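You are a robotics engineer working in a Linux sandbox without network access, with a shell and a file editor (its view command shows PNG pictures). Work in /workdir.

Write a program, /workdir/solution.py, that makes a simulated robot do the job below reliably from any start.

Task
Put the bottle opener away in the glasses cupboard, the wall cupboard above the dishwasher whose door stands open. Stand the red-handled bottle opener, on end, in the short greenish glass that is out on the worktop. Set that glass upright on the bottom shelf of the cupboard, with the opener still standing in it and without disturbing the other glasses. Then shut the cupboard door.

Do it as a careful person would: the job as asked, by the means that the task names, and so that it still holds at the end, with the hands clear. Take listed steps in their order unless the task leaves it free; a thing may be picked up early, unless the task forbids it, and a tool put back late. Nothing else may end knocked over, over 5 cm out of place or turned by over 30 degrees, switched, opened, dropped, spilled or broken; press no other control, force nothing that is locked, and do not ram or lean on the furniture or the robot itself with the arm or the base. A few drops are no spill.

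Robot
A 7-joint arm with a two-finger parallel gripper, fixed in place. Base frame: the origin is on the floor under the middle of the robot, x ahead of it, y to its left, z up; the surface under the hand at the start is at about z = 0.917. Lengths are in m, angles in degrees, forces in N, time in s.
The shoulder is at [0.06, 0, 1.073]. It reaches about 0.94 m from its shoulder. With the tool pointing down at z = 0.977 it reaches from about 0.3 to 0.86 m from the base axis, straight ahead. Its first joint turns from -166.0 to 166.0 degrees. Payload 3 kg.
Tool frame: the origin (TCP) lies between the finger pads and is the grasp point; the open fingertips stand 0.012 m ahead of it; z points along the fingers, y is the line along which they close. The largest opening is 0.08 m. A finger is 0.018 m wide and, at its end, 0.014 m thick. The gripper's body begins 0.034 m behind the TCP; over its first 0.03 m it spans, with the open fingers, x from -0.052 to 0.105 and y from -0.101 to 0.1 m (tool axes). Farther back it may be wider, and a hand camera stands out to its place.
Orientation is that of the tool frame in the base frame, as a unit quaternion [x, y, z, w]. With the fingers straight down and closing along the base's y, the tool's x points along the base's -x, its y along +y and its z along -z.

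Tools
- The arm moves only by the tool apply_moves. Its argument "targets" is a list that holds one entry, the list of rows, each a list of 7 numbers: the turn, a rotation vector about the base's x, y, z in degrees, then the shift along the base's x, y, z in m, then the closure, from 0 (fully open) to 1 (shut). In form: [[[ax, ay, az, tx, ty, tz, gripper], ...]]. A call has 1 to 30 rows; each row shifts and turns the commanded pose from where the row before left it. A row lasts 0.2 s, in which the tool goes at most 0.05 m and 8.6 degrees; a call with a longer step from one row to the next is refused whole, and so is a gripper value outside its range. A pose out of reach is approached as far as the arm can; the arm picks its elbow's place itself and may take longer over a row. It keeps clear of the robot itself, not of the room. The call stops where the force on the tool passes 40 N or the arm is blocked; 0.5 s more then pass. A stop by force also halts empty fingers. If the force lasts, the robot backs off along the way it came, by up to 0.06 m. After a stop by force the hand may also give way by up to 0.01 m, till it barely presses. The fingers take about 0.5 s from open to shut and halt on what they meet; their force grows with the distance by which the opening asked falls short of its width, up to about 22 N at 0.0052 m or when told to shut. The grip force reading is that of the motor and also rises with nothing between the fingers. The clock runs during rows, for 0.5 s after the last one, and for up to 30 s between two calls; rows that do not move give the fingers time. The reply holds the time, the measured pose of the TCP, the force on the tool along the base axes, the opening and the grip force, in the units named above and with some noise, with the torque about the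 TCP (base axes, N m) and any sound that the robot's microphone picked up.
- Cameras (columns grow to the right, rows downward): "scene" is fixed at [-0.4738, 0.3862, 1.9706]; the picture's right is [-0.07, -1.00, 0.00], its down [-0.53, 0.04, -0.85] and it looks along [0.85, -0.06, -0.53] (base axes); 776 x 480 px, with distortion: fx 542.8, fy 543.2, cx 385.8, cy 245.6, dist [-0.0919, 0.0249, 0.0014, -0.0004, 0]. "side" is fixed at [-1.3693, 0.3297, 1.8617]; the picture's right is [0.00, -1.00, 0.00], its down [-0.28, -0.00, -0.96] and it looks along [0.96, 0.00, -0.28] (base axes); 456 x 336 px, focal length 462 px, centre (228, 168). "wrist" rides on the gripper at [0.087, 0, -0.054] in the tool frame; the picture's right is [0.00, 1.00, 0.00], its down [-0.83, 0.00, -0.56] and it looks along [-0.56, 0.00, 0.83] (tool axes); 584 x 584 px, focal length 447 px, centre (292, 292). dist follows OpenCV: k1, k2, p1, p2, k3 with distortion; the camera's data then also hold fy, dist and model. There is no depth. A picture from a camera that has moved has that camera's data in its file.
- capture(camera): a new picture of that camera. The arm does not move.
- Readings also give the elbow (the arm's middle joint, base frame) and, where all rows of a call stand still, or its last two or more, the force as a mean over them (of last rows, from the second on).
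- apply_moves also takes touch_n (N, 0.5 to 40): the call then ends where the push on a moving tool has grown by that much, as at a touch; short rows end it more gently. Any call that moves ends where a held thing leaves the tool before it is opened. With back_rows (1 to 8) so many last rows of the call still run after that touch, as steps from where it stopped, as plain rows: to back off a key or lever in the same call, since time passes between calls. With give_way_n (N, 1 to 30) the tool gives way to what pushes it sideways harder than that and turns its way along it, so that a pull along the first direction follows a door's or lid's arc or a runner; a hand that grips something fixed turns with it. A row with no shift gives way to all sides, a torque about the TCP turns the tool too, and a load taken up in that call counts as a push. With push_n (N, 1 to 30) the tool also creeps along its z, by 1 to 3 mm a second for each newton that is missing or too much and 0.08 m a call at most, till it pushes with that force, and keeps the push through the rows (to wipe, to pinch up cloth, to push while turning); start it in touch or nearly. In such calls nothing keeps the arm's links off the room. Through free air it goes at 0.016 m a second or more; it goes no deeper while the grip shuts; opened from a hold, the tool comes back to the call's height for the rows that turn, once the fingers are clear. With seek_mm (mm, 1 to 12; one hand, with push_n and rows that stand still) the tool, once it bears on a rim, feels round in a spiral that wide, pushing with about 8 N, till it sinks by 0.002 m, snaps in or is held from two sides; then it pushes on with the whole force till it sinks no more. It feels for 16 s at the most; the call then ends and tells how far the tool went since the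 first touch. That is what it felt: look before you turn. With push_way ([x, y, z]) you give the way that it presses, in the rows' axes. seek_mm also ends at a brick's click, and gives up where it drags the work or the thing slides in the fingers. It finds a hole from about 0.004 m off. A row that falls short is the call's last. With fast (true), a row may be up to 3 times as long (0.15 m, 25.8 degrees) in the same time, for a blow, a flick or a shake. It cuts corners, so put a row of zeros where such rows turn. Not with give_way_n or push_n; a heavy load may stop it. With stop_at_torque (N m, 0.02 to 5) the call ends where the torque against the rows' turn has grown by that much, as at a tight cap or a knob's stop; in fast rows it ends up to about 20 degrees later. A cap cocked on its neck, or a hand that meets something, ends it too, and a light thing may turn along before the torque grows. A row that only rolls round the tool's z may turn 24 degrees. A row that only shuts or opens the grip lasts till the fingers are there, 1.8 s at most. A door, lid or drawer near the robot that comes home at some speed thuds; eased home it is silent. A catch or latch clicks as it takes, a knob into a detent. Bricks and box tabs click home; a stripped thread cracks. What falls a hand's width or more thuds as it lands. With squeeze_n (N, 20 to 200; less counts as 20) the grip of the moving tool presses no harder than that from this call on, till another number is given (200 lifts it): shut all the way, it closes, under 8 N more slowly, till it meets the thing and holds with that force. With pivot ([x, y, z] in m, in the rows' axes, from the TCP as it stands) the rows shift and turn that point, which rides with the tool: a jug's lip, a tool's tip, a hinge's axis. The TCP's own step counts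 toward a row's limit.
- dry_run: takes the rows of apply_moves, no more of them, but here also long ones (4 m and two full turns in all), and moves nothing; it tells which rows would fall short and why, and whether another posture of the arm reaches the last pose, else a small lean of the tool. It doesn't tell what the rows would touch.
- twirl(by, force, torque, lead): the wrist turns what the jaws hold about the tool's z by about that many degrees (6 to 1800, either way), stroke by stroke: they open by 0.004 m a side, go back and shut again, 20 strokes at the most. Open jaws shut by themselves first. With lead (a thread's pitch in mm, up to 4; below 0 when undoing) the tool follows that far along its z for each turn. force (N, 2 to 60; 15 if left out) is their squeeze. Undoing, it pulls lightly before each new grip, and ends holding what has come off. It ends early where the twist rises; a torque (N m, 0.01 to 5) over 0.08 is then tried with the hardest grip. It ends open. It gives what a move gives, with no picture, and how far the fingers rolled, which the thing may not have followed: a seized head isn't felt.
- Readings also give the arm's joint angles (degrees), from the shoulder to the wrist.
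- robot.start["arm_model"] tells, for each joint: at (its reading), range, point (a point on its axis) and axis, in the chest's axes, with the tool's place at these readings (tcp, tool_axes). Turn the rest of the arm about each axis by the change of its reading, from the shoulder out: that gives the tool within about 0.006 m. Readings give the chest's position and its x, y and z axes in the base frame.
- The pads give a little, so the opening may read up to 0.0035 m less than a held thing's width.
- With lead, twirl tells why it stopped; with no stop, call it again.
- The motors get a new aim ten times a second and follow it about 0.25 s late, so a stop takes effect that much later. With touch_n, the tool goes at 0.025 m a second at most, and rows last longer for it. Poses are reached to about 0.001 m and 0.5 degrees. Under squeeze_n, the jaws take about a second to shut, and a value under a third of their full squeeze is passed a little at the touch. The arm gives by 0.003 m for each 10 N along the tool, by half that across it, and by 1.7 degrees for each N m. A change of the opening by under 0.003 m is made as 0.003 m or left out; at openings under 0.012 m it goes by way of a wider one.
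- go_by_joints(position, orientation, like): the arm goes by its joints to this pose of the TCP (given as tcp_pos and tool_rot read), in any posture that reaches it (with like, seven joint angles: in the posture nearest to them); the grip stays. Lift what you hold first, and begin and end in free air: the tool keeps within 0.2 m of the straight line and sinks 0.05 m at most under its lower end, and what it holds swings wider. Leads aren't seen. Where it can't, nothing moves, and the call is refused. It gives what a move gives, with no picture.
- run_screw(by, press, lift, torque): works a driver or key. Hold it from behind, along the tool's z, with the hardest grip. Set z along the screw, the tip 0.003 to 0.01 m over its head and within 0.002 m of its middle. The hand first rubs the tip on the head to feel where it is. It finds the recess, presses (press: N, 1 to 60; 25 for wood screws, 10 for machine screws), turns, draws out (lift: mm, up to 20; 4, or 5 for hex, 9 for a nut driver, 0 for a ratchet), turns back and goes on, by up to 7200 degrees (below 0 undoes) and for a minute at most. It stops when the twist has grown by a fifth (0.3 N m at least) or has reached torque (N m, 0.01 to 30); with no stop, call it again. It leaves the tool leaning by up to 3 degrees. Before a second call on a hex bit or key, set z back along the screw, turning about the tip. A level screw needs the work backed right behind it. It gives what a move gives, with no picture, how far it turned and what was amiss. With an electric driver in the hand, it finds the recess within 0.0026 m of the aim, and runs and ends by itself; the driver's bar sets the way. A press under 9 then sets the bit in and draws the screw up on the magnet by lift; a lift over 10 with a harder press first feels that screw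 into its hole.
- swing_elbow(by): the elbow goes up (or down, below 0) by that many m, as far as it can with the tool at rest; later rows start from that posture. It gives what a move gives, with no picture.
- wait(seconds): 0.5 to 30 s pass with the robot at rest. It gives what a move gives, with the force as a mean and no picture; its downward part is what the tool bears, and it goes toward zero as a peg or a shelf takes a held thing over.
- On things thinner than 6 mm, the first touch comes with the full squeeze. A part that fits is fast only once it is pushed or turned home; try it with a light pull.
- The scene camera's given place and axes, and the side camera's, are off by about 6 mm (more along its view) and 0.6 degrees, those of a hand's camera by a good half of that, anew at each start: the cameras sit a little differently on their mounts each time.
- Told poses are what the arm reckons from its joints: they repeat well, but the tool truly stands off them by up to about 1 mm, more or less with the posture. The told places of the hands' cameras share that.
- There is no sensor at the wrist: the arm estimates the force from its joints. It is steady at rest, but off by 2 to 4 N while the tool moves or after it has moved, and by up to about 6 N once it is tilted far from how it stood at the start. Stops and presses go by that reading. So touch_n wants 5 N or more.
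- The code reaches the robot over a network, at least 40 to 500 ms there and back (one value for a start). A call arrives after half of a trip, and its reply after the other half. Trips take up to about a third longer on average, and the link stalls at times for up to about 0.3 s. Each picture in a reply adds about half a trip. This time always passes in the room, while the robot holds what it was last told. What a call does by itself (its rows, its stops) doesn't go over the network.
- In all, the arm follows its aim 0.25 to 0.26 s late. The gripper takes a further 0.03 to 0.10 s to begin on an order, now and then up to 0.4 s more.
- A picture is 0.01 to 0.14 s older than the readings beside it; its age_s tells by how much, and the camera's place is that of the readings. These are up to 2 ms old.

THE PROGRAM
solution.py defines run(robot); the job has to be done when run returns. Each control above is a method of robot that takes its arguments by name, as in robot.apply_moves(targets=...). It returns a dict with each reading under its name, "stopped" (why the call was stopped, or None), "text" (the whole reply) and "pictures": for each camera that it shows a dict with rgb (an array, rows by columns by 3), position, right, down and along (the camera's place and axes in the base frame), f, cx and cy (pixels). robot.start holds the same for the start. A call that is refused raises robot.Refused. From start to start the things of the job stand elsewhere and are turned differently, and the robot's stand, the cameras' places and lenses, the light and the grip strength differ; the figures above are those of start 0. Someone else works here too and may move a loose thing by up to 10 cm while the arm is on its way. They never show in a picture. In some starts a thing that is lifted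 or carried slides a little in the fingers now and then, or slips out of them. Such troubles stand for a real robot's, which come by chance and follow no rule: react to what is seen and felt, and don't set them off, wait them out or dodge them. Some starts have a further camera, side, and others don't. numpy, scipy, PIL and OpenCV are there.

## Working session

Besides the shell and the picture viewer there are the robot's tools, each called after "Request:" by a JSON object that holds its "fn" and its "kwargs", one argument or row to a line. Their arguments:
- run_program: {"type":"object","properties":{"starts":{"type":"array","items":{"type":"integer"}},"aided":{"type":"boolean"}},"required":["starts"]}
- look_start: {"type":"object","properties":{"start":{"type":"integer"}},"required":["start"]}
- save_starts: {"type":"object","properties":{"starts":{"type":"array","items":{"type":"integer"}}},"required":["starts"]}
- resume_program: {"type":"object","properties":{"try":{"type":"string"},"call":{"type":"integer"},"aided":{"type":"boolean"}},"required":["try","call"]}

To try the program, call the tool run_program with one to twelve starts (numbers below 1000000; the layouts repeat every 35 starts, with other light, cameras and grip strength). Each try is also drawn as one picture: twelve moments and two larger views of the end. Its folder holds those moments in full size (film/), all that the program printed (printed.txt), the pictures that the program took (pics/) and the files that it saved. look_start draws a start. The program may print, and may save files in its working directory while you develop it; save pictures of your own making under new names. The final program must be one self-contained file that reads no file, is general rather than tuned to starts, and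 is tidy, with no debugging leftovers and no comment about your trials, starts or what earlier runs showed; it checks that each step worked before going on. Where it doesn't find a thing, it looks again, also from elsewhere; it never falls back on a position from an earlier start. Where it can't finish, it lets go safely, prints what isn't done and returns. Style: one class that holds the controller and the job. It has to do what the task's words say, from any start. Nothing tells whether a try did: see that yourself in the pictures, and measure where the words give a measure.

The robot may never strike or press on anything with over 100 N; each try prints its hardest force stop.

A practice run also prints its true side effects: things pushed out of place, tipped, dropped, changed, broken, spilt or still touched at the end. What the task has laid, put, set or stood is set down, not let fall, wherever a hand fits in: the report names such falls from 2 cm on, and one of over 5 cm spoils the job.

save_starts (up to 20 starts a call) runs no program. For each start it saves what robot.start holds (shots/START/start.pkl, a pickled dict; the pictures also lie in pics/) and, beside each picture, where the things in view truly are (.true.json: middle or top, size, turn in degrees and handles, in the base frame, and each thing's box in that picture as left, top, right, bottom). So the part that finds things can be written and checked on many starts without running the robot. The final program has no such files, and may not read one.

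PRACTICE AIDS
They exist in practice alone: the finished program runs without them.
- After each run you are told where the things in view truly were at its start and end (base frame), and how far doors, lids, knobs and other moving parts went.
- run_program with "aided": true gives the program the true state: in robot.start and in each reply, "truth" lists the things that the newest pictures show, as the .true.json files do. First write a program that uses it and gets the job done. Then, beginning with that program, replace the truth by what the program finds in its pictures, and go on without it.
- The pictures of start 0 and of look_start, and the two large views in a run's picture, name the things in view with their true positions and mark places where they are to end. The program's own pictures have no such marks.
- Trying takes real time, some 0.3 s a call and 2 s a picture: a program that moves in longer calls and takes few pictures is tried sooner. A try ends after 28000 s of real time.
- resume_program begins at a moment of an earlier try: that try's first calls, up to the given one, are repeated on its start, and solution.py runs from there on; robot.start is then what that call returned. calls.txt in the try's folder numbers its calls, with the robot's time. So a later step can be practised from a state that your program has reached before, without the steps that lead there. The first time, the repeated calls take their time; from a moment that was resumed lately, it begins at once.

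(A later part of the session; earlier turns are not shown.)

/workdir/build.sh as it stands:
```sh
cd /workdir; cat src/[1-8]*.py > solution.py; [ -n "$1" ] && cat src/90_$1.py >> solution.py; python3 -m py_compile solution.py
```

```bash
cd /workdir; cat src/40_motion.py
```

```text
class Setback(Exception):
    """A step did not go as planned."""


class Job:
    """The controller and the job."""

    MARGIN = 0.03  # kept from everything on free moves

    def __init__(self, robot):
        self.robot = robot
        self.state = robot.start
        self.rng = np.random.default_rng(1)
        self.limits = np.array(robot.start["arm_model"]["range"]) + (5, -5)
        self.limits[3, 0] = 38  # the elbow is straight a little beyond this
        self.base = np.eye(4)
        self.mount = np.zeros(3)  # how far the hand camera sits off its told place
        self.door = 0.0
        self.things = {"unseen": boxes([((-0.3, 0.3, -0.65, 0.0, WORKTOP, 1.0), MIXED)])}
        self.load = []  # balls round what the hand carries, in the tool frame
        self.closure = 0.0

    # ---- What the arm is like and what is in its way

    @property
    def posture(self):
        return np.array(self.state["joint angles"], float)

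    @property
    def tool(self):
        pose = shifted(np.eye(4), self.state["tcp_pos"])
        pose[:3, :3] = Rotation.from_quat(self.state["tool_rot"]).as_matrix()
        return self.base @ pose

    def room(self, *left_out):
        """All solids but the named ones; "inside" is the space in the cupboard."""
        parts = dict(self.things, door=boxes(DOOR_PARTS, door_pose(self.door)),
                     inside=boxes([((SHELF_FRONT, 0.3, SHELF_RIGHT, 0, SHELF, 2.0), MIXED)]))
        solids = FURNITURE_SOLIDS + boxes(ROBOT_STAND, self.base)
        return solids + [row for name in parts if name not in left_out for row in parts[name]]

    def clearance(self, postures, solids, extra):
        """The least gap of the arm, with extra balls on the tool, to the solids and to itself."""
        balls = LINK_BALLS[:-1] + (LINK_BALLS[-1] + extra,)
        link = np.repeat(np.arange(len(balls)), [len(group) for group in balls])
        middles, radii = place_balls(link_frames(self.base, postures), balls)
        gap = (distance_to(middles[:, link > 0], solids) - radii[link > 0]).min(1)
        for far, near in ((link == 6, link < 4), ((link == 4) | (link == 5), link == 0)):
            apart = np.linalg.norm(middles[:, far, None] - middles[:, None, near], axis=-1)
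            gap = np.minimum(gap, (apart - radii[far, None] - radii[near]).min((1, 2)) - 0.01)
        return gap

    def strain(self, postures, gap):
        """A cost for postures that are close to things, to the joints' ends or to full stretch."""
        spare = np.minimum(postures - self.limits[:, 0], self.limits[:, 1] - postures)
        return (np.where(gap > 0.004, (0.025 / np.maximum(gap, 0.004)) ** 2, np.inf)
                + ((np.maximum(18 - spare, 0) / 10) ** 2).sum(1))

    def solve(self, postures, goals, hold="pose", rounds=8):
        """Postures near the given ones that reach the goals, and which of them do.

        What is held to is the whole "pose", the place and the "tilt", or the "place" alone.
        """
        lever = 0.2
        weights = np.array({"pose": (1, 1, 1, lever, lever, lever),
                            "tilt": (1, 1, 1, lever, lever, 0), "place": (1, 1, 1, 0, 0, 0)}[hold])
        for done in range(rounds + 1):
            frames = link_frames(self.base, postures)
            tool = frames[:, -1]
            if hold == "pose":
                turn = turn_between(tool, goals)
            else:
                turn = np.cross((tool[:, :3, :3] @ goals[..., 2, :3, None])[..., 0], UP)
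            error = np.c_[goals[..., :3, 3] - tool[:, :3, 3], turn] * weights
            if done == rounds:
                return postures, np.linalg.norm(error, axis=1) < 0.001
            axes = frames[:, :, :3, 2] * JOINT_SIGN[:, None]
            sweep = np.cross(axes, tool[:, None, :3, 3] - frames[:, :, :3, 3])
            jacobian = np.concatenate([sweep, axes], -1) * weights
            normal = np.swapaxes(jacobian, 1, 2) @ jacobian + 1e-4 * np.eye(6)
            step = np.degrees(jacobian @ np.linalg.solve(normal, error[..., None]))[..., 0]
            step /= np.maximum(np.abs(step).max(1, keepdims=True) / 35, 1)
            postures = np.clip(postures + step, *self.limits.T)

    def postures_for(self, goals, hold="pose", count=3000):
        """Many postures for the goals, each with the number of its goal."""
        which = np.arange(count) % len(goals)
        seeds = self.rng.uniform(*self.limits.T, (count, 7))
        near = self.rng.random(count) < 0.5
        seeds[near, :4] = self.posture[:4] + self.rng.normal(0, 20, (near.sum(), 4))
        postures, reached = self.solve(seeds, goals[which], hold, 25)
        return postures[reached], which[reached]

    def travel(self, a, b):
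        return np.linalg.norm((a - b) * JOINT_WEIGHT, axis=-1)

    def choose(self, legs, costs, what):
        """The best postures from which to run through the legs, and the goal of each.

        A leg is (poses, solids, extra balls), with one pose for each of the costs.
        """
        first, which = self.postures_for(legs[0][0])
        postures, cost = first, costs[which] + self.travel(first, self.posture) / 40
        for poses, solids, extra in legs:
            before = postures
            if len(before):
                postures, reached = self.solve(before, poses[which])
                cost = cost + self.strain(postures, self.clearance(postures, solids, extra))
                cost += (self.travel(before, postures) / 30) ** 2
                keep = reached & np.isfinite(cost)
                first, postures, which, cost = first[keep], postures[keep], which[keep], cost[keep]
        if not len(first):
            raise Setback(f"the arm cannot reach {what}")
        best = np.argsort(cost)[:8]
        best = best[cost[best] < cost[best[0]] + 3]
        return first[best], which[best]

    def trace(self, postures, which, cost, stations, hold, count=900):
        """Smooth paths of postures through the stations, with the goal and the cost of each.

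        A station is (poses, gap): one pose for each goal, and a function that gives the
        clearance of postures there. The freedom that is left is searched by random drift.
        """
        paths, drift = postures[:, None], np.zeros_like(postures)
        for poses, gap in stations:
            alive = np.argsort(cost)[:np.isfinite(cost).sum()]
            if not len(alive):
                break
            pick = alive[(self.rng.random(count) ** 2 * len(alive)).astype(int)]
            paths, which, cost = paths[pick], which[pick], cost[pick]
            drift = 0.7 * drift[pick] + self.rng.normal(0, 4.5, (count, 7)) / JOINT_WEIGHT
            postures, reached = self.solve(paths[:, -1] + drift, poses[which], hold)
            step = self.travel(postures, paths[:, -1])
            cost = cost + self.strain(postures, gap(postures)) / 2 + (step / 25) ** 2
            cost[~reached | (step > 40)] = np.inf
            paths = np.concatenate([paths, postures[:, None]], 1)
        alive = np.isfinite(cost)
        if not alive.any():
            raise Setback("the arm finds no way through")
        return paths[alive], which[alive], cost[alive]

    def route(self, goals):
        """A clear way by straight joint moves to one of the postures, and which one that is."""
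        solids, extra = self.room(), finger_balls(self.state["width"]) + self.load
        ends = np.vstack([self.posture, goals])
        end_gaps = self.clearance(ends, solids, extra) - 0.004

        def clear(a, b):
            line = np.linspace(a, b, int(self.travel(a, b) / 2.5) + 2)
            need = (end_gaps + 0.0005 * self.travel(line[:, None], ends)).min(1)
            return (self.clearance(line, solids, extra) > np.minimum(need, self.MARGIN)).all()

        for number, goal in enumerate(goals):
            if clear(ends[0], goal):
                return [goal], number
        ways = [self.grow_trees(ends, clear) for _ in range(3)]
        ways = [self.shorten(way, clear) for way in ways if way]
        if not ways:
            raise Setback("the arm finds no clear way")
        way = min(ways, key=lambda w: self.travel(np.array(w[1:]), np.array(w[:-1])).sum())
        return way[1:], int(self.travel(goals, way[-1]).argmin())

    def grow_trees(self, ends, clear):
        """RRT-Connect from the first of the ends to any of the others."""
        trees = [[[ends[0]]], [[goal] for goal in ends[1:]]]  # a node is its way from the root

        def extend(tree, target):
            way = tree[self.travel(np.array([w[-1] for w in tree]), target).argmin()]
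            share = min(1, 30 / (self.travel(way[-1], target) + 1e-9))
            step = way[-1] + (target - way[-1]) * share
            if not clear(way[-1], step):
                return None, False
            tree.append(way + [step])
            return tree[-1], share == 1

        for turn in range(1500):
            centre = ends[0] + (ends[1] - ends[0]) * self.rng.random()
            target = np.clip(self.rng.normal(centre, 30 + turn / 10), *self.limits.T)
            way, other, joined = extend(trees[turn % 2], target)[0], True, False
            while way and other and not joined:
                other, joined = extend(trees[1 - turn % 2], way[-1])
            if joined:
                return (way + other[-2::-1])[::-1 if turn % 2 else 1]
        return None

    def shorten(self, way, clear):
        for _ in range(40):
            if len(way) < 3:
                break
            i, j = sorted(self.rng.choice(len(way) - 1, 2, replace=False))
            a, b = (way[k] + (way[k + 1] - way[k]) * self.rng.random() for k in (i, j))
            if clear(a, b):
                way = way[:i + 1] + [a, b] + way[j + 1:]
        kept, i = way[:1], 0
        while i < len(way) - 1:
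            i = next(j for j in range(len(way) - 1, i, -1) if j == i + 1 or clear(way[i], way[j]))
            kept.append(way[i])
        return kept

    # ---- Moving

    def command(self, name, **arguments):
        try:
            self.state = getattr(self.robot, name)(**arguments)
        except self.robot.Refused as refusal:
            raise Setback(f"{name} was refused: {refusal}") from None
        return self.state["stopped"]

    def follow(self, way):
        """Go through the postures by short joint moves."""
        for goal in way:
            start = self.posture
            pieces = int(np.abs((goal - start) * JOINT_WEIGHT).max() / 32) + 1
            for posture in np.linspace(start, goal, pieces + 1)[1:]:
                pose = link_frames(np.eye(4), posture)[0, -1]
                stopped = self.command(
                    "go_by_joints", position=pose[:3, 3].tolist(), like=posture.tolist(),
                    orientation=Rotation.from_matrix(pose[:3, :3]).as_quat().tolist())
                if stopped:
                    raise Setback(f"the move was stopped: {stopped}")

    def go(self, legs, costs, what):
        """Go to the beginning of the best set of legs; returns its number."""
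        postures, which = self.choose(legs, costs, what)
        way, number = self.route(postures)
        self.follow(way)
        return which[number]

    def glide(self, goal, pace=0.015, touch=None):
        """Move the tool straight to a pose; with touch, tells whether it met something."""
        to_base = self.base[:3, :3].T
        shift = to_base @ (goal[:3, 3] - self.tool[:3, 3])
        turn = to_base @ np.degrees(turn_between(self.tool, goal))
        count = min(int(max(np.linalg.norm(shift) / pace, np.linalg.norm(turn) / 4)) + 1, 30)
        rows = [[*turn / count, *shift / count, self.closure]] * count
        options = {"touch_n": touch} if touch else {}
        stopped = self.command("apply_moves", targets=[np.array(rows).tolist()], **options)
        if stopped and not touch:
            raise Setback(f"the move was stopped: {stopped}")
        return bool(stopped)

    def set_fingers(self, *closures):
        """Take the fingers through the closures, a row for each; returns their opening."""
        self.closure = closures[-1]
        self.command("apply_moves", targets=[[[0] * 6 + [float(c)] for c in closures]])
        return self.state["width"]

    def picture(self):
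        """A picture of the hand camera, with the camera's true place in the kitchen."""
        return self.in_kitchen(self.robot.capture(camera="wrist")["pictures"]["wrist"])

    def in_kitchen(self, picture):
        pose = self.base @ camera_pose(picture) @ shifted(np.eye(4), self.mount)
        return dict(picture, **dict(zip(("right", "down", "along", "position"), pose[:3].T)))

    def look_at(self, point, distance, dips, azimuths=np.arange(0, 360, 15)):
        """A picture of a point from about that far, looking down by one of the dips."""
        azimuth, dip, flip, scale = grid(azimuths, dips, (0, 1), (1, 0.85, 1.2))
        view = aim(point, azimuth + 180 * flip, np.where(flip, 180 - dip, dip))[:, :3, 2]
        poses = aim(point, azimuth + 180 * flip, np.where(flip, 180 - dip, dip) - CAMERA_TILT)
        poses = shifted(poses, -view * (distance * scale)[:, None] - poses[:, :3, :3] @ CAMERA_PLACE)
        extra = finger_balls(self.state["width"]) + self.load
        costs = np.abs(dip - dips[0]) / 10 + (scale != 1)
        self.go([(poses, self.room(), extra)], costs, "a place to look from")
        return self.picture()
```

```bash
cd /workdir; cat src/50_job.py src/90_dev.py devlog.py mock.py t_plan.py truth.py wire.py mont.py sub.py
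```

```text
    # ---- The job

    def pick_opener(self):
        middle, head = self.find_opener()
        for _ in range(4):
            slant, roll = grid((20, 12, 4), (0, -12, 12))
            grasps = aim([*middle, WORKTOP + 0.017], head + 180, 90 + slant, roll)
            hovers = shifted(grasps, 0.085 * UP)
            number = self.go([(hovers, self.room(), finger_balls(0.08)),
                              (grasps, self.room("opener"), [])],
                             (20 - slant) / 4 + np.abs(roll) / 4, "the opener")
            seen = self.see_opener(self.picture())
            if seen and np.linalg.norm(seen[0] - middle) < 0.02 and abs(wrap(seen[1] - head)) < 12:
                break
            middle, head = seen or self.find_opener()
        else:
            raise Setback("the opener does not lie still")
        middle, head = seen
        grasp = aim([*middle, WORKTOP + 0.017], head + 180, 90 + slant[number], roll[number])
        self.set_fingers(0.36)
        self.glide(shifted(grasp, 0.02 * UP))
        if self.glide(grasp, 0.003, touch=6):
            self.glide(shifted(self.tool, 0.002 * UP))
        self.set_fingers(0.5, 0.6, 0.7, 0.8, 1, 1, 1)
        del self.things["opener"]
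        self.glide(shifted(grasp, 0.1 * UP), 0.01)
        way = grasp[:3, :3].T @ heading(head)
        self.load = [(*(way * s), r) for s, r in ((-0.01, .014), (0.03, .014), (0.06, .016), (0.097, .022))]
        self.picture()
        return way

    def stand_opener(self, way):
        glass = self.glass
        slant = np.degrees(np.arctan2(way[2], -way[0]))
        def poses(glass, azimuth):
            p = aim([*glass, WORKTOP + GLASS_FLOOR], azimuth, slant + 13)
            return shifted(p, -p[..., :3, :3] @ way * OPENER_TIP)
        azimuth, = grid(np.arange(-100, 101, 10))
        down = poses(glass, azimuth)
        above = shifted(down, (GLASS_HEIGHT + 0.02) * UP)
        back = -heading(azimuth)
        fingers = finger_balls(0.02)
        number = self.go([(shifted(above, back * 0.12), self.room(), fingers + self.load),
                          (above, self.room("glass"), fingers + self.load),
                          (down, self.room(), []),
                          (shifted(down, back * 0.07 + 0.04 * UP), self.room(), [])],
                         np.abs(azimuth - self.carry_azimuth) / 25, "the glass")
        glass = self.see_glass(self.picture())
        down = poses(glass, azimuth[number])
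        self.glide(shifted(down, (GLASS_HEIGHT + 0.02) * UP))
        self.picture()
        self.glide(shifted(down, 0.03 * UP), 0.01)
        touched = self.glide(shifted(down, -0.012 * UP), 0.003, touch=5)
        print('touch', touched, self.tool[:3, 3] - down[:3, 3])
        self.picture()
        self.set_fingers(0.7, 0.66, 0.62, 0.55, 0.4, 0.2, 0, 0)
        self.load = []
        self.picture()
        self.glide(shifted(self.tool, back[number] * 0.07 + 0.04 * UP))
        self.things["glass"] = [cylinder(glass, 0.036, WORKTOP, 0.99),
                                cylinder(glass - back[number, :2] * 0.035, 0.03, WORKTOP, 1.06)]
        self.picture()
        self.glass = glass
        self.lean = azimuth[number]

    def plan_carry(self, glass, lean):
        """Postures that take the glass from the worktop to the shelf, the grip's pitch and spot."""
        x, y, azimuth, pitch = grid((0.092, 0.082, 0.065, 0.05), np.arange(-0.47, -0.385, 0.01),
                                    (-10, 0, 10, 20, 30), (8, 14, 20, 26))
        grip, lift = 0.052, 0.022
        short = 0.002 + grip_shortfall(pitch, grip)

        def poses(x, y, z):
            return aim(np.stack(np.broadcast_arrays(x, y, z + grip, pitch)[:3], -1), azimuth, pitch)

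        places = poses(x, y, SHELF)
        places = shifted(places, -places[:, :3, 2] * short[:, None])
        inside = self.room("inside", "glass")
        postures, which = self.postures_for(shifted(places, lift * UP), count=6000)
        down, reached = self.solve(postures, places[which])
        cost = self.strain(down, self.clearance(down, inside, finger_balls(0.08)))
        cost += self.strain(postures, self.clearance(postures, inside, []))
        cost += ((0.095 - x[which]) / 0.009) ** 2 + np.abs(pitch[which] - 14) / 6
        cost[~reached] = np.inf
        front = shifted(places, lift * UP - heading(azimuth)
                        * ((x + 0.115) / np.cos(np.radians(azimuth)))[:, None])
        low = poses(-0.125, front[:, 1, 3], WORKTOP + 0.12)
        over = poses(*glass, WORKTOP + 0.035)
        corners = [shifted(places, lift * UP), front, low, over]
        stations = []
        for a, b, count in zip(corners, corners[1:], (4, 5, 5)):
            for pose in np.linspace(a, b, count + 1)[1:]:
                stations.append((pose, lambda q: self.clearance(q, inside, finger_balls(0.064))))
        stations.append((poses(*glass, WORKTOP), stations[-1][1]))
        paths, which, cost = self.trace(postures, which, cost, stations, "tilt")
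        grasps = link_frames(self.base, paths[:, -1])[:, -1]
        azimuths = azimuth_of(grasps[:, :3, 2])
        hovers, reached = self.solve(paths[:, -1], shifted(grasps, 0.03 * UP - 0.085 * heading(azimuths)))
        cost += self.strain(hovers, self.clearance(hovers, inside, finger_balls(0.08)))
        cost += self.strain(paths[:, -1], self.clearance(paths[:, -1], inside, []))
        cost += (self.travel(hovers, paths[:, -1]) / 30) ** 2 + np.where(reached, 0, np.inf)
        if lean is not None:
            cost += (np.maximum(np.abs(wrap(azimuths - lean)) - 60, 0) / 15) ** 2
        best = cost.argmin()
        if not np.isfinite(cost[best]):
            raise Setback("the arm cannot reach the glass")
        n = which[best]
        print('carry', cost[best].round(1), x[n], y[n].round(3), azimuth[n], pitch[n], azimuths[best].round(), paths[best, 0].round(), paths[best, -1].round(),
              self.clearance(paths[best], inside, finger_balls(0.064)).round(3))
        return dict(hover=hovers[best], way=paths[best, -2::-1], azimuth=azimuths[best],
                    pitch=pitch[n], short=short[n], place=places[n], grip=grip, lift=lift)

    def shelve_glass(self):
        plan = self.plan_carry(self.glass, self.lean)
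        self.follow(self.route(plan["hover"][None])[0])
        glass = self.see_glass(self.picture())
        grasp = aim([*glass, WORKTOP + plan["grip"]], plan["azimuth"], plan["pitch"])
        grasp = shifted(grasp, -grasp[:3, 2] * plan["short"])
        self.glide(shifted(grasp, -0.055 * heading(plan["azimuth"])), 0.01)
        self.picture()
        self.glide(grasp, 0.008)
        self.picture()
        self.set_fingers(0.08, 0.16, 0.24, 0.32, 0.5, 1, 1)
        self.picture()
        del self.things["glass"]
        self.glide(shifted(grasp, 0.035 * UP), 0.007)
        self.picture()
        print('drift', (self.posture - plan["way"][0]).round())
        self.follow(plan["way"][1:-4])
        self.picture()
        self.follow(plan["way"][-4:])
        self.picture()
        touched = self.glide(shifted(plan["place"], -0.01 * UP), 0.003, touch=5)
        print('touch', touched, self.tool[:3, 3] - plan["place"][:3, 3])
        self.picture()
        self.set_fingers(0.26, 0.2, 0.14, 0.07, 0, 0)
        self.picture()
        back = -heading(azimuth_of(plan["place"][:3, 2]))
        self.glide(shifted(self.tool, back * 0.06 + 0.004 * UP), 0.008)
        self.picture()
        self.glide(shifted(self.tool, back * 0.08 + 0.02 * UP))
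        self.picture()

    def shut_door(self):
        self.set_fingers(1)
        radius, height = grid((0.36, 0.42, 0.47), (1.362, 1.385))

        def poses(angle, off=0.0):
            points = np.stack([np.full_like(radius, DOOR_FACE - 0.016 - off), -radius, height], -1)
            return shifted(np.tile(np.eye(4), (len(radius), 1, 1)), apply(door_pose(angle), points))

        rest = self.room("door")

        def gap(angle):
            door = boxes(DOOR_PARTS, door_pose(angle))
            return lambda q: np.minimum(self.clearance(q, rest, finger_balls(0)) + 0.01,
                                        self.clearance(q, door, []) + 0.01)

        postures, which = self.postures_for(poses(self.door, 0.04), "place", 6000)
        cost = self.strain(postures, self.clearance(postures, self.room(), finger_balls(0)))
        cost += (0.47 - radius[which]) / 0.02 + self.travel(postures, self.posture) / 60
        angles = np.linspace(self.door, 4, int(self.door / 6) + 2)
        stations = [(poses(angle), gap(angle)) for angle in angles]
        stations.append((poses(0), gap(0)))
        paths, which, cost = self.trace(postures, which, cost, stations, "place", 1500)
        path = paths[cost.argmin()]
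        print('door', cost.min().round(1), radius[which[cost.argmin()]], height[which[cost.argmin()]], path[0].round(), path[-1].round(),
              np.array([s[1](q[None])[0] - 0.01 for s, q in zip(stations, path[1:])]).round(3))
        self.follow(self.route(path[:1])[0])
        for q in path[1:-1]:
            self.follow([q])
            self.picture()
        touched = self.glide(shifted(self.tool, (0.05, 0, 0)), 0.004, touch=20)
        print('touch', touched, self.tool[:3, 3], self.state["text"])
        self.picture()
        self.glide(shifted(self.tool, (-0.08, 0, 0)))
        self.picture()


def grip_shortfall(pitch, grip):
    p = np.radians(pitch)
    return 0.036 * np.cos(p) + (GLASS_HEIGHT - grip) * np.sin(p) - 0.034


import sys; sys.path.insert(0, '/workdir')
from devlog import Logged, truth_frame
np.set_printoptions(precision=4, suppress=True, linewidth=200)


class Aided(Job):
    def truth(self, name):
        t = self.robot.things[name]
        return t, apply(self.base, t['centre'])
    def see_opener(self, picture):
        t, c = self.truth('bottle opener')
        h = apply(self.base, t['handles'][0])
        return (c + unit(h - c) * 0.048)[:2], azimuth_of(c - h)
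    def see_glass(self, picture):
        return self.truth('green glass')[1][:2]
    def find_opener(self):
        return self.see_opener(None)


def run(robot):
    robot = Logged(robot)
    try:
        job = Aided(robot)
        job.base = truth_frame(robot.things)
        job.door = 62.
        job.things['tumblers'] = [cylinder((0.093, y), 0.036, SHELF, 1.46) for y in (-0.33, -0.25)]
        job.look_at([0.06, -0.45, 1.38], 0.42, (28, 22, 34), (0, 10, 20, 30))
        job.set_fingers(0.5); job.picture(); job.set_fingers(1); job.picture(); job.set_fingers(0)
        job.look_at([0.06, -0.38, 1.42], 0.36, (22, 28), (0, 10, 20, 30))
        job.look_at([-0.05, -0.33, 0.91], 0.42, (70, 60, 80))
        job.glass = job.see_glass(None)
        job.look_at([*job.glass, 0.99], 0.25, (70, 60, 80))
        job.glass = job.see_glass(None)
        del job.things['unseen']
        job.things['glass'] = [cylinder(job.glass, 0.036, WORKTOP, 0.99)]
        job.things['opener'] = [cylinder(job.find_opener()[0], 0.08, WORKTOP, 0.935)]
        job.carry_azimuth = job.plan_carry(job.glass, None)['azimuth']
        job.stand_opener(job.pick_opener())
        job.shelve_glass()
        job.shut_door()
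    finally:
        robot.save()
import pickle,time,numpy as np
def truth_frame(t):
    dr=t['glasses cupboard door']; p=np.array(dr['pivot'][:2]); c=np.array(dr['centre'][:2])
    a=np.degrees(np.arctan2(*(c-p)[::-1]))-np.degrees(np.arctan2(0.611-0.753,0.278-0.533))-(62-dr['now'])
    yaw=np.radians(round(((a+180)%360-180)/5)*5)
    T=np.eye(4);T[:2,:2]=[[np.cos(yaw),-np.sin(yaw)],[np.sin(yaw),np.cos(yaw)]];T[:2,3]=p
    return np.linalg.inv(T)
class Logged:
    def __init__(s,robot):
        s.r=robot;s.start=robot.start;s.Refused=robot.Refused;s.things={};s.log=[];s.n=0;s.note('start',{},robot.start);s.t=time.time()
    def note(s,name,a,r):
        tr=r.get('truth') or []
        if isinstance(tr,dict): tr=tr.get('things',tr)
        for x in tr:
            if x['name']=='green glass' and x['centre'][2]>1.7: continue
            o=s.things.get(x['name'])
            if o and x['name'] in('bottle opener','green glass','glasses cupboard door') and (np.abs(np.subtract(o['centre'],x['centre'])).max()>0.002 or o.get('tilt')!=x.get('tilt')):
                print('   truth',s.n,x['name'],x['centre'],'tilt',x.get('tilt'),'yaw',x.get('yaw'),x.get('now',''))
            s.things[x['name']]=x
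        s.log.append((s.n,name,a,r))
    def __getattr__(s,name):
        def f(**a):
            s.n+=1
            r=getattr(s.r,name)(**a)
            if name!='capture' and name!='dry_run':
                like=a.get('like'); dev=np.abs(np.subtract(like,r['joint angles'])).max() if like else 0
                snd=[l for l in r['text'].split('\n') if 'sound' in l or 'hear' in l]
                if r['stopped'] or dev>12 or snd or np.abs(r['force']).max()>8: print('  call',s.n,name,'t',r['time'],'stopped',r['stopped'],'dev %.1f'%dev,'F',r['force'],'w',r['width'],snd)
            s.note(name,a,r);return r
        return f
    def save(s):
        print('real time %.0f'%(time.time()-s.t));pickle.dump(s.log,open('log.pkl','wb'))
"""kinematic stand-in for planning tests"""
import pickle,numpy as np,importlib.util,sys
from scipy.spatial.transform import Rotation
import truth
class Mock:
    class Refused(Exception): pass
    def __init__(s,S,start):
        s.S=S;s.start=pickle.load(open(f'/workdir/shots/{start}/start.pkl','rb'))
        t=truth.things(start);s.things=t;s.start['truth']=list(t.values())
        s.q=np.array(s.start['joint angles'],float);s.w=0.08;s.hist=[];s.calls=0
        s.k=S.Job(s);s.k.limits=np.array(s.start['arm_model']['range'],float);s.hook=None
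    def reply(s,stopped=None):
        T=s.S.link_frames(np.eye(4),s.q)[0,-1];s.calls+=1
        return {'stopped':stopped,'text':'','time':0,'tcp_pos':T[:3,3].tolist(),'tool_rot':Rotation.from_matrix(T[:3,:3]).as_quat().tolist(),'force':[0,0,0],'width':s.w,'joint angles':s.q.tolist(),'finger_force':0}
    def go_by_joints(s,position,orientation,like):
        for q in np.linspace(s.q,like,6)[1:]: s.hist.append(q)
        s.q=np.array(like);return s.reply()
    def apply_moves(s,targets,touch_n=None,**k):
        T=s.S.link_frames(np.eye(4),s.q)[0,-1];rows=targets[0]
        if touch_n:
            step=np.linalg.norm(rows[0][3:6]);rows=rows[:max(1,len(rows)-int(0.010/step))] if len(rows)*step>0.025 else rows
        for r in rows:
            T=T.copy();T[:3,:3]=Rotation.from_rotvec(np.radians(r[:3])).as_matrix()@T[:3,:3];T[:3,3]+=r[3:6]
            q,ok=s.k.solve(s.q[None],T[None]);s.q=q[0];s.hist.append(s.q);s.w=0.08*(1-r[6])
            if not ok[0]: print('   MOCK row falls short',s.q.round());break
        return s.reply('touch' if touch_n and len(rows)<len(targets[0]) else None)
    def capture(s,camera): return {'pictures':{camera:s.start['pictures'][camera]}}
def load():
    sp=importlib.util.spec_from_file_location('sol','/workdir/solution.py');S=importlib.util.module_from_spec(sp);sp.loader.exec_module(S);return S
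import sys;sys.path.insert(0,'/workdir')
import mock,numpy as np,devlog,time
devlog.Logged.save=lambda s:None
S=mock.load()
for s in sys.argv[1:]:
    m=mock.Mock(S,int(s));t=time.time();print('--',s)
    try: S.run(m)
    except S.Setback as e: print('FAIL',e)
    print('calls',m.calls,'t %.0f'%(time.time()-t))
import pickle,json,sys,os,glob
import numpy as np
def things(s):
    t={}
    for f in glob.glob(f'shots/{s}/pics/*.true.json'):
        for x in json.load(open(f))['things']: t.setdefault(x['name'],x)
    return t
def kframe(t):
    dr=t['glasses cupboard door']; p=np.array(dr['pivot'][:2]); c=np.array(dr['centre'][:2])
    a=np.degrees(np.arctan2(*(c-p)[::-1]))
    a0=np.degrees(np.arctan2(0.611-0.753,0.278-0.533))
    yaw=(a-a0+180)%360-180
    yaw=round(yaw/5)*5
    return p,yaw
def toK(p,yaw,q):
    c,s=np.cos(np.radians(yaw)),np.sin(np.radians(yaw))
    d=np.array(q[:2])-p
    return np.array([c*d[0]+s*d[1],-s*d[0]+c*d[1]])
if __name__=='__main__':
  np.set_printoptions(precision=3,suppress=True,floatmode='fixed',sign=' ')
  for s in range(35):
    d=pickle.load(open(f'shots/{s}/start.pkl','rb')); t=things(s)
    p,yaw=kframe(t); K=lambda q:toK(p,yaw,q)
    o=t['bottle opener'];g=t['green glass']
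    sh=K([0.06,0])
    print('%2d'%s,'%4d'%yaw,'base',K([0,0]),'tcp',K(d['tcp_pos']),'O',K(o['centre']),'%4d'%((o['yaw']-yaw+180)%360-180),'G',K(g['centre']),'r %.2f %.2f'%(np.hypot(o['centre'][0]-.06,o['centre'][1]),np.hypot(g['centre'][0]-.06,g['centre'][1])),'rshelf %.2f'%np.linalg.norm(sh-[0.12,-0.40]),np.array(d['joint angles']).round().astype(int))
  names=set()
  for s in range(40):
    t=things(s);p,yaw=kframe(t)
    for n,x in t.items():
        if n not in names:
            names.add(n); print(s,n,toK(p,yaw,x.get('centre',x.get('top'))),{k:v for k,v in x.items() if k!='name'})
from truth import *
import cv2
from mont import mont
def KT(s):
    p,yaw=kframe(things(s)); c,sn=np.cos(np.radians(yaw)),np.sin(np.radians(yaw))
    T=np.eye(4);T[:2,:2]=[[c,-sn],[sn,c]];T[:2,3]=p;return T
def proj(pic,P):
    d=np.asarray(P,float)-pic['position'];z=d@pic['along'];x=d@pic['right']/z;y=d@pic['down']/z
    r2=x*x+y*y
    if 'dist' in pic:
        k1,k2,p1,p2,k3=pic['dist'];g=1+k1*r2+k2*r2**2+k3*r2**3
        x,y=x*g+2*p1*x*y+p2*(r2+2*x*x),y*g+p1*(r2+2*y*y)+2*p2*x*y
    uv=np.stack([pic['f']*x+pic['cx'],pic.get('fy',pic['f'])*y+pic['cy']],-1)
    uv[(z<0.03)|(r2>1.5)]=np.nan
    return uv
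def boxlines(lo,hi):
    L=[]
    for a in range(3):
        b,c=[i for i in range(3) if i!=a]
        for u in (lo[b],hi[b]):
            for v in (lo[c],hi[c]):
                p=np.zeros(3);p[b]=u;p[c]=v;q=p.copy();p[a]=lo[a];q[a]=hi[a];L.append((p,q))
    return L
def draw(im,pic,T,L,col,k=1,n=60):
    for p,q in L:
        P=np.linspace(p,q,n)@T[:3,:3].T+T[:3,3]
        for u in proj(pic,P):
            if np.isfinite(u).all(): cv2.circle(im,tuple(np.round(u*k-0.5).astype(int)),0,col,-1)
def load(s,cam): return pickle.load(open(f'shots/{s}/start.pkl','rb'))['pictures'].get(cam)
def ray(pic,uv):
    x=(uv[0]-pic['cx'])/pic['f'];y=(uv[1]-pic['cy'])/pic.get('fy',pic['f'])
    if 'dist' in pic:
        x,y=cv2.undistortPoints(np.array([[[x,y]]],float),np.eye(3),np.array(pic['dist'])).ravel()
    d=x*pic['right']+y*pic['down']+pic['along'];return pic['position'],d/np.linalg.norm(d)
def tri(obs):
    A=np.zeros((3,3));b=np.zeros(3);R=[]
    for pic,uv,T in obs:
        o,d=ray(pic,uv);Ti=np.linalg.inv(T);o=Ti[:3,:3]@o+Ti[:3,3];d=Ti[:3,:3]@d
        M=np.eye(3)-np.outer(d,d);A+=M;b+=M@o;R.append((M,o))
    p=np.linalg.solve(A,b);return p.round(4),[round(float(np.linalg.norm(M@(p-o))),4) for M,o in R]
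import pickle,sys
import numpy as np, cv2
def mont(ims,cols,name,scale=1):
    h=max(i.shape[0] for i in ims);w=max(i.shape[1] for i in ims)
    rows=(len(ims)+cols-1)//cols
    M=np.zeros((rows*h,cols*w,3),np.uint8)
    for k,i in enumerate(ims):
        M[k//cols*h:k//cols*h+i.shape[0],k%cols*w:k%cols*w+i.shape[1]]=i
    if scale!=1: M=cv2.resize(M,None,fx=scale,fy=scale,interpolation=cv2.INTER_AREA if scale<1 else cv2.INTER_CUBIC)
    cv2.imwrite(name,M[...,::-1])
if __name__=='__main__':
    cam=sys.argv[1]; a,b=int(sys.argv[2]),int(sys.argv[3])
    ims=[]
    for s in range(a,b):
        d=pickle.load(open(f'shots/{s}/start.pkl','rb'))
        if cam not in d['pictures']: continue
        im=d['pictures'][cam]['rgb'].copy()
        cv2.putText(im,str(s),(5,25),0,0.9,(255,255,0),2)
        ims.append(im)
    mont(ims,3,f'v/{cam}_{a}.png',float(sys.argv[4]))
def sub(f,a,b):
    s=open(f).read(); assert a in s,(f,a); open(f,'w').write(s.replace(a,b))
```

```bash
cd /workdir; ./build.sh dev; ls runs; echo ok
```

```text
003_start9
004_start9
005_start9
okbash: ./build.sh: Permission denied
```

Request:
{"fn": "run_program", "kwargs": {
  "starts": [9],
  "aided": true
}}

```text
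start 9: the program ran to its end; ended at 126 s after 111 calls; force stops 0; side effects: none; picture: runs/006_start9/film.png
truly, at the start (base frame, m): bottle opener middle [0.552, -0.071, 0.922], turned 164.0 degrees; green glass middle [0.584, 0.206, 0.95], turned 139.0 degrees; glasses cupboard bottom shelf top [0.846, 0.212, 1.364], turned -90.0 degrees; glasses cupboard door middle [0.428, 0.361, 1.705], turned to 62.0 degrees (shut 0.0, open 105.0); water glass middle [0.775, 0.192, 1.412], turned -75.0 degrees; water glass middle [0.77, 0.289, 1.412], turned -82.0 degrees; water glass middle [0.9, 0.18, 1.412], turned -90.0 degrees; water glass middle [0.9, 0.28, 1.412], turned -90.0 degrees; tall glass middle [0.77, 0.077, 1.67], turned -88.0 degrees; tall glass middle [0.771, 0.17, 1.67], turned -81.0 degrees; tall glass middle [0.772, -0.008, 1.67], turned -99.0 degrees; tall glass middle [0.772, 0.265, 1.67], turned -89.0 degrees
truly, at the end (base frame, m): bottle opener middle [0.787, 0.053, 1.435], turned -179.0 degrees; green glass middle [0.775, 0.052, 1.404], turned 151.0 degrees; glasses cupboard bottom shelf top [0.846, 0.212, 1.364], turned -90.0 degrees; glasses cupboard door middle [0.689, 0.212, 1.705], turned to -0.0 degrees (shut 0.0, open 105.0); water glass middle [0.775, 0.192, 1.412], turned -75.0 degrees; water glass middle [0.77, 0.289, 1.412], turned -82.0 degrees; water glass middle [0.9, 0.18, 1.412], turned -90.0 degrees; tall glass middle [0.77, 0.077, 1.67], turned -88.0 degrees; tall glass middle [0.772, -0.008, 1.67], turned -99.0 degrees; tall glass middle [0.771, 0.17, 1.67], turned -81.0 degrees; water glass middle [0.9, 0.28, 1.412], turned -90.0 degrees; tall glass middle [0.772, 0.265, 1.67], turned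 -89.0 degrees; tall glass middle [0.86, 0.19, 1.67], turned -99.0 degrees
truly, parts that move: glasses cupboard door turns from 0 (shut) to 105 (open) degrees: 62 at the start, -0 to 62 on the way, -0 at the end; oven function knob turns from 0 (shut) to 180 (open) degrees: 0 at the start, 0 to 0 on the way, 0 at the end
8 apply_moves t 82.9 stopped stopped in row 10: the force on the tool changed by as much as was asked; the commanded pose now lies on the row's line, as far along as the tool got dev 0.0 F [-3.4, -1.2, -1.9] w 0.0669 []
   truth 68 bottle opener [0.786, 0.053, 1.435] tilt 56 yaw -178.0 
   truth 68 green glass [0.774, 0.053, 1.404] tilt 0 yaw 152.0 
touch True [-0.0007 -0.0003 -0.    ]
door 9.0 0.47 1.362 [  58.   -9.   30.  135. -108.  142. -134.] [  47.  -23.  -36.  122. -132.   38.  -57.] [0.033 0.034 0.033 0.032 0.032 0.033 0.031 0.03  0.031 0.033 0.033 0.025 0.005]
   truth 86 glasses cupboard door [0.457, 0.319, 1.705] tilt None yaw None 51.9
   truth 87 glasses cupboard door [0.463, 0.312, 1.705] tilt None yaw None 50.2
   truth 88 glasses cupboard door [0.505, 0.272, 1.705] tilt None yaw None 38.8
   truth 89 glasses cupboard door [0.508, 0.27, 1.705] tilt None yaw None 38.1
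   truth 90 glasses cupboard door [0.515, 0.264, 1.705] tilt None yaw None 36.3
   truth 94 glasses cupboard door [0.518, 0.263, 1.705] tilt None yaw None 35.7
   truth 96 glasses cupboard door [0.561, 0.238, 1.705] tilt None yaw None 25.9
   truth 97 glasses cupboard door [0.569, 0.235, 1.705] tilt None yaw None 24.2
   truth 98 glasses cupboard door [0.611, 0.221, 1.705] tilt None yaw None 15.5
   truth 104 glasses cupboard door [0.658, 0.213, 1.705] tilt None yaw None 6.1
   truth 105 glasses cupboard door [0.662, 0.212, 1.705] tilt None yaw None 5.2
  call 106 go_by_joints t 120.1 stopped None dev 3.5 F [-3.0, -2.3, -3.1] w 0.0 ['heard: click']
   truth 106 glasses cupboard door [0.689, 0.212, 1.705] tilt None yaw None -0.0
  call 108 apply_moves t 123.5 stopped stopped in row 13: the force on the tool changed by as much as was asked; the commanded pose now lies on the row's line, as far along as the tool got dev 0.0 F [-7.6, -3.4, -2.8] w 0.0 []
touch True [-0.0195 -0.4675  1.3616] time: 123.5
tcp_pos: [0.6635, 0.0355, 1.3616]
tool_rot: [0.627, 0.053, 0.718, 0.296]
force: [-7.6, -3.4, -2.8]
ft_torque: [-0.06, -0.63, 0.51]
width: 0.0
finger_force: 30.5
joint angles: [39.2, -19.3, -28.1, 122.6, -137.7, 42.1, -77.9]
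elbow: [0.0571, -0.0531, 1.3949]
joints allow a turn about the tool's z of: [250.0, -140.0]
chest position: [-0.0002, 0.0, 1.0731]
chest axes: [[1.0, 0.0, 0.0002], [0.0, 1.0, 0.0], [-0.0002, 0.0, 1.0]]
stopped in row 13: the force on the tool changed by as much as was asked; the commanded pose now lies on the row's line, as far along as the tool got
real time 261
```

View /workdir/runs/006_start9/film.png

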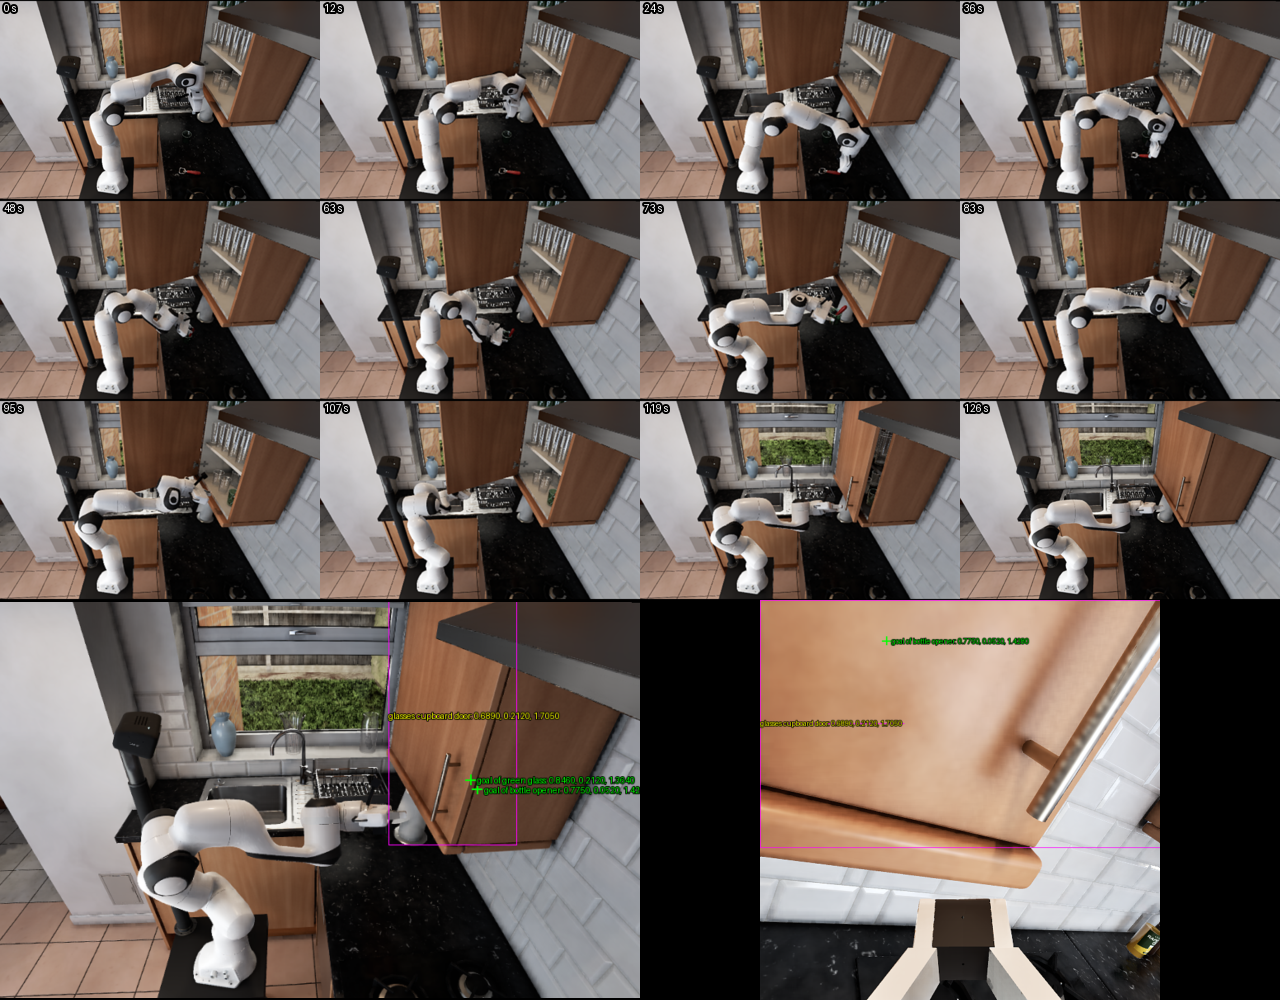

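```bash
cd /workdir; chmod +x build.sh; cat runs/006_start9/printed.txt | head -70; ls runs/006_start9/pics | wc -l; ls runs/006_start9/pics | head -20; cat runs/006_start9/calls.txt | cut -c1-100 | head -120
```

```text
carry 18.3 0.092 -0.45 0.0 14.0 -20.0 [ -62.   60.  114.   91. -110.   53. -129.] [ -46.   55.   82.  144. -140.   98.  -54.] [0.015 0.029 0.069 0.094 0.122 0.081 0.076 0.09  0.125 0.131 0.114 0.097 0.08  0.063 0.046 0.011]
  call 23 apply_moves t 28.4 stopped stopped in row 7: the force on the tool changed by as much as was asked; the commanded pose now lies on the row's line, as far along as the tool got dev 0.0 F [0.3, -0.7, 1.3] w 0.051 []
   truth 25 bottle opener [0.551, -0.072, 0.922] tilt 1 yaw 162.0 
   truth 26 bottle opener [0.551, -0.072, 1.014] tilt 1 yaw 162.0 
   truth 28 bottle opener [0.503, -0.012, 1.019] tilt 10 yaw 167.0 
   truth 29 bottle opener [0.534, 0.091, 1.054] tilt 59 yaw -177.0 
   truth 30 bottle opener [0.519, 0.202, 1.082] tilt 75 yaw 171.0 
   truth 31 bottle opener [0.498, 0.238, 1.087] tilt 78 yaw 155.0 
   truth 33 bottle opener [0.612, 0.198, 1.087] tilt 78 yaw 154.0 
   truth 35 bottle opener [0.61, 0.199, 1.017] tilt 76 yaw 155.0 
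   truth 35 green glass [0.586, 0.205, 0.95] tilt 0 yaw 138.0 
  call 36 apply_moves t 48.5 stopped stopped in row 12: the force on the tool changed by as much as was asked; the commanded pose now lies on the row's line, as far along as the tool got dev 0.0 F [-3.5, -1.2, -1.2] w 0.0209 []
   truth 36 bottle opener [0.61, 0.199, 0.989] tilt 76 yaw 156.0 
   truth 36 green glass [0.589, 0.203, 0.95] tilt 0 yaw 138.0 
touch True [-0.0003  0.0006  0.0024]
   truth 38 bottle opener [0.61, 0.199, 0.989] tilt 75 yaw 156.0 
carry 19.3 0.092 -0.45 0.0 14.0 -14.0 [  14.    2.  -12.   97.  -20.    6. -159.] [  44.    9.  -13.  140. -123.   55.  -26.] [0.015 0.027 0.069 0.072 0.09  0.084 0.077 0.074 0.077 0.08  0.084 0.084 0.08  0.063 0.046 0.011]
   truth 50 bottle opener [0.609, 0.198, 1.025] tilt 75 yaw 157.0 
   truth 50 green glass [0.589, 0.203, 0.986] tilt 0 yaw 138.0 
drift [-5. -2.  5.  1. -5. -2.  1.]
   truth 52 bottle opener [0.599, 0.168, 1.031] tilt 56 yaw 161.0 
   truth 52 green glass [0.587, 0.172, 1.0] tilt 0 yaw 129.0 
   truth 53 bottle opener [0.593, 0.136, 1.048] tilt 56 yaw 157.0 
   truth 53 green glass [0.581, 0.141, 1.017] tilt 0 yaw 125.0 
   truth 54 bottle opener [0.587, 0.103, 1.064] tilt 56 yaw 153.0 
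   truth 54 green glass [0.576, 0.109, 1.033] tilt 0 yaw 120.0 
   truth 55 bottle opener [0.581, 0.071, 1.082] tilt 56 yaw 148.0 
   truth 55 green glass [0.57, 0.078, 1.051] tilt 0 yaw 115.0 
   truth 56 bottle opener [0.575, 0.04, 1.099] tilt 56 yaw 144.0 
   truth 56 green glass [0.565, 0.047, 1.068] tilt 0 yaw 112.0 
   truth 57 bottle opener [0.576, 0.04, 1.171] tilt 56 yaw 145.0 
   truth 57 green glass [0.565, 0.047, 1.14] tilt 0 yaw 112.0 
   truth 58 bottle opener [0.575, 0.041, 1.242] tilt 56 yaw 146.0 
   truth 58 green glass [0.565, 0.048, 1.212] tilt 1 yaw 114.0 
   truth 59 bottle opener [0.578, 0.045, 1.314] tilt 56 yaw 157.0 
   truth 59 green glass [0.567, 0.049, 1.283] tilt 0 yaw 125.0 
   truth 60 bottle opener [0.579, 0.049, 1.385] tilt 56 yaw 167.0 
   truth 60 green glass [0.567, 0.051, 1.354] tilt 0 yaw 137.0 
   truth 61 bottle opener [0.58, 0.05, 1.458] tilt 56 yaw 173.0 
   truth 61 green glass [0.567, 0.051, 1.427] tilt 0 yaw 143.0 
   truth 63 bottle opener [0.632, 0.052, 1.457] tilt 56 yaw 179.0 
   truth 63 green glass [0.619, 0.052, 1.426] tilt 0 yaw 149.0 
   truth 64 bottle opener [0.684, 0.053, 1.457] tilt 56 yaw -179.0 
   truth 64 green glass [0.672, 0.053, 1.426] tilt 0 yaw 151.0 
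   truth 65 bottle opener [0.735, 0.053, 1.457] tilt 56 yaw -178.0 
   truth 65 green glass [0.723, 0.052, 1.426] tilt 0 yaw 152.0 
   truth 66 bottle opener [0.787, 0.054, 1.457] tilt 56 yaw -178.0 
   truth 66 green glass [0.774, 0.053, 1.426] tilt 0 yaw 152.0 
  call 68 apply_moves t 82.9 stopped stopped in row 10: the force on the tool changed by as much as was asked; the commanded pose now lies on the row's line, as far along as the tool got dev 0.0 F [-3.4, -1.2, -1.9] w 0.0669 []
   truth 68 bottle opener [0.786, 0.053, 1.435] tilt 56 yaw -178.0 
   truth 68 green glass [0.774, 0.053, 1.404] tilt 0 yaw 152.0 
touch True [-0.0007 -0.0003 -0.    ]
door 9.0 0.47 1.362 [  58.   -9.   30.  135. -108.  142. -134.] [  47.  -23.  -36.  122. -132.   38.  -57.] [0.033 0.034 0.033 0.032 0.032 0.033 0.031 0.03  0.031 0.033 0.033 0.025 0.005]
   truth 86 glasses cupboard door [0.457, 0.319, 1.705] tilt None yaw None 51.9
   truth 87 glasses cupboard door [0.463, 0.312, 1.705] tilt None yaw None 50.2
   truth 88 glasses cupboard door [0.505, 0.272, 1.705] tilt None yaw None 38.8
   truth 89 glasses cupboard door [0.508, 0.27, 1.705] tilt None yaw None 38.1
   truth 90 glasses cupboard door [0.515, 0.264, 1.705] tilt None yaw None 36.3
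   truth 94 glasses cupboard door [0.518, 0.263, 1.705] tilt None yaw None 35.7
   truth 96 glasses cupboard door [0.561, 0.238, 1.705] tilt None yaw None 25.9
   truth 97 glasses cupboard door [0.569, 0.235, 1.705] tilt None yaw None 24.2
   truth 98 glasses cupboard door [0.611, 0.221, 1.705] tilt None yaw None 15.5
   truth 104 glasses cupboard door [0.658, 0.213, 1.705] tilt None yaw None 6.1
   truth 105 glasses cupboard door [0.662, 0.212, 1.705] tilt None yaw None 5.2
  call 106 go_by_joints t 120.1 stopped None dev 3.5 F [-3.0, -2.3, -3.1] w 0.0 ['heard: click']
   truth 106 glasses cupboard door [0.689, 0.212, 1.705] tilt None yaw None -0.0
  call 108 apply_moves t 123.5 stopped stopped in row 13: the force on the tool changed by as much as was asked; the commanded pose now lies on the row's line, as far along as the tool got dev 0.0 F [-7.6, -3.4, -2.8] w 0.0 []
touch True [-0.0195 -0.4675  1.3616] time: 123.5
tcp_pos: [0.6635, 0.0355, 1.3616]
tool_rot: [0.627, 0.053, 0.718, 0.296]
82
000_scene.json
000_scene.png
000_side.json
000_side.png
000_wrist.json
000_wrist.png
002_wrist.json
002_wrist.png
004_wrist.json
004_wrist.png
007_wrist.json
007_wrist.png
010_wrist.json
010_wrist.png
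012_wrist.json
012_wrist.png
015_wrist.json
015_wrist.png
024_wrist.json
024_wrist.png
1 2.6 s go_by_joints
2 2.7 s capture
3 4.5 s apply_moves
4 4.7 s capture
5 5.7 s apply_moves
6 5.8 s capture
7 7.1 s apply_moves
8 8.5 s go_by_joints
9 8.6 s capture
10 10.3 s go_by_joints
11 10.3 s capture
12 12.0 s go_by_joints
13 12.1 s capture
14 15.3 s go_by_joints
15 17.1 s go_by_joints
16 18.8 s go_by_joints
17 20.5 s go_by_joints
18 22.1 s go_by_joints
19 23.7 s go_by_joints
20 23.8 s capture
21 24.9 s apply_moves
22 26.5 s apply_moves
23 28.4 s apply_moves
24 29.2 s apply_moves
25 31.5 s apply_moves
26 34.1 s apply_moves
27 34.2 s capture
28 36.3 s go_by_joints
29 38.3 s go_by_joints
30 39.7 s go_by_joints
31 40.6 s go_by_joints
32 40.7 s capture
33 43.2 s apply_moves
34 43.3 s capture
35 45.5 s apply_moves
36 48.5 s apply_moves
37 48.6 s capture
38 50.9 s apply_moves
39 51.0 s capture
40 52.9 s apply_moves
41 53.0 s capture
42 56.4 s go_by_joints
43 56.5 s capture
44 58.1 s apply_moves
45 58.2 s capture
46 60.3 s apply_moves
47 60.4 s capture
48 62.7 s apply_moves
49 62.8 s capture
50 64.8 s apply_moves
51 64.9 s capture
52 66.0 s go_by_joints
53 66.9 s go_by_joints
54 67.8 s go_by_joints
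55 68.7 s go_by_joints
56 69.6 s go_by_joints
57 70.7 s go_by_joints
58 71.8 s go_by_joints
59 72.9 s go_by_joints
60 74.3 s go_by_joints
61 75.5 s go_by_joints
62 75.6 s capture
63 76.8 s go_by_joints
64 77.9 s go_by_joints
65 79.1 s go_by_joints
66 80.2 s go_by_joints
67 80.2 s capture
68 82.9 s apply_moves
69 83.0 s capture
70 85.5 s apply_moves
71 85.6 s capture
72 87.9 s apply_moves
73 88.0 s capture
74 89.9 s apply_moves
75 90.0 s capture
76 91.3 s apply_moves
77 95.4 s go_by_joints
78 97.1 s go_by_joints
79 98.8 s go_by_joints
80 100.9 s go_by_joints
81 103.2 s go_by_joints
82 104.7 s go_by_joints
83 105.7 s go_by_joints
84 106.7 s go_by_joints
85 106.8 s capture
86 107.8 s go_by_joints
87 107.8 s capture
88 108.8 s go_by_joints
89 108.9 s capture
90 110.0 s go_by_joints
91 110.1 s capture
92 111.1 s go_by_joints
93 111.2 s capture
94 112.3 s go_by_joints
95 112.4 s capture
96 113.5 s go_by_joints
97 113.6 s capture
98 114.8 s go_by_joints
99 114.8 s capture
100 116.0 s go_by_joints
101 116.2 s capture
102 117.4 s go_by_joints
103 117.5 s capture
104 118.8 s go_by_joints
105 118.8 s capture
106 120.1 s go_by_joints
107 120.2 s capture
108 123.5 s apply_moves
109 123.7 s capture
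110 125.5 s apply_moves
111 125.6 s capture
```

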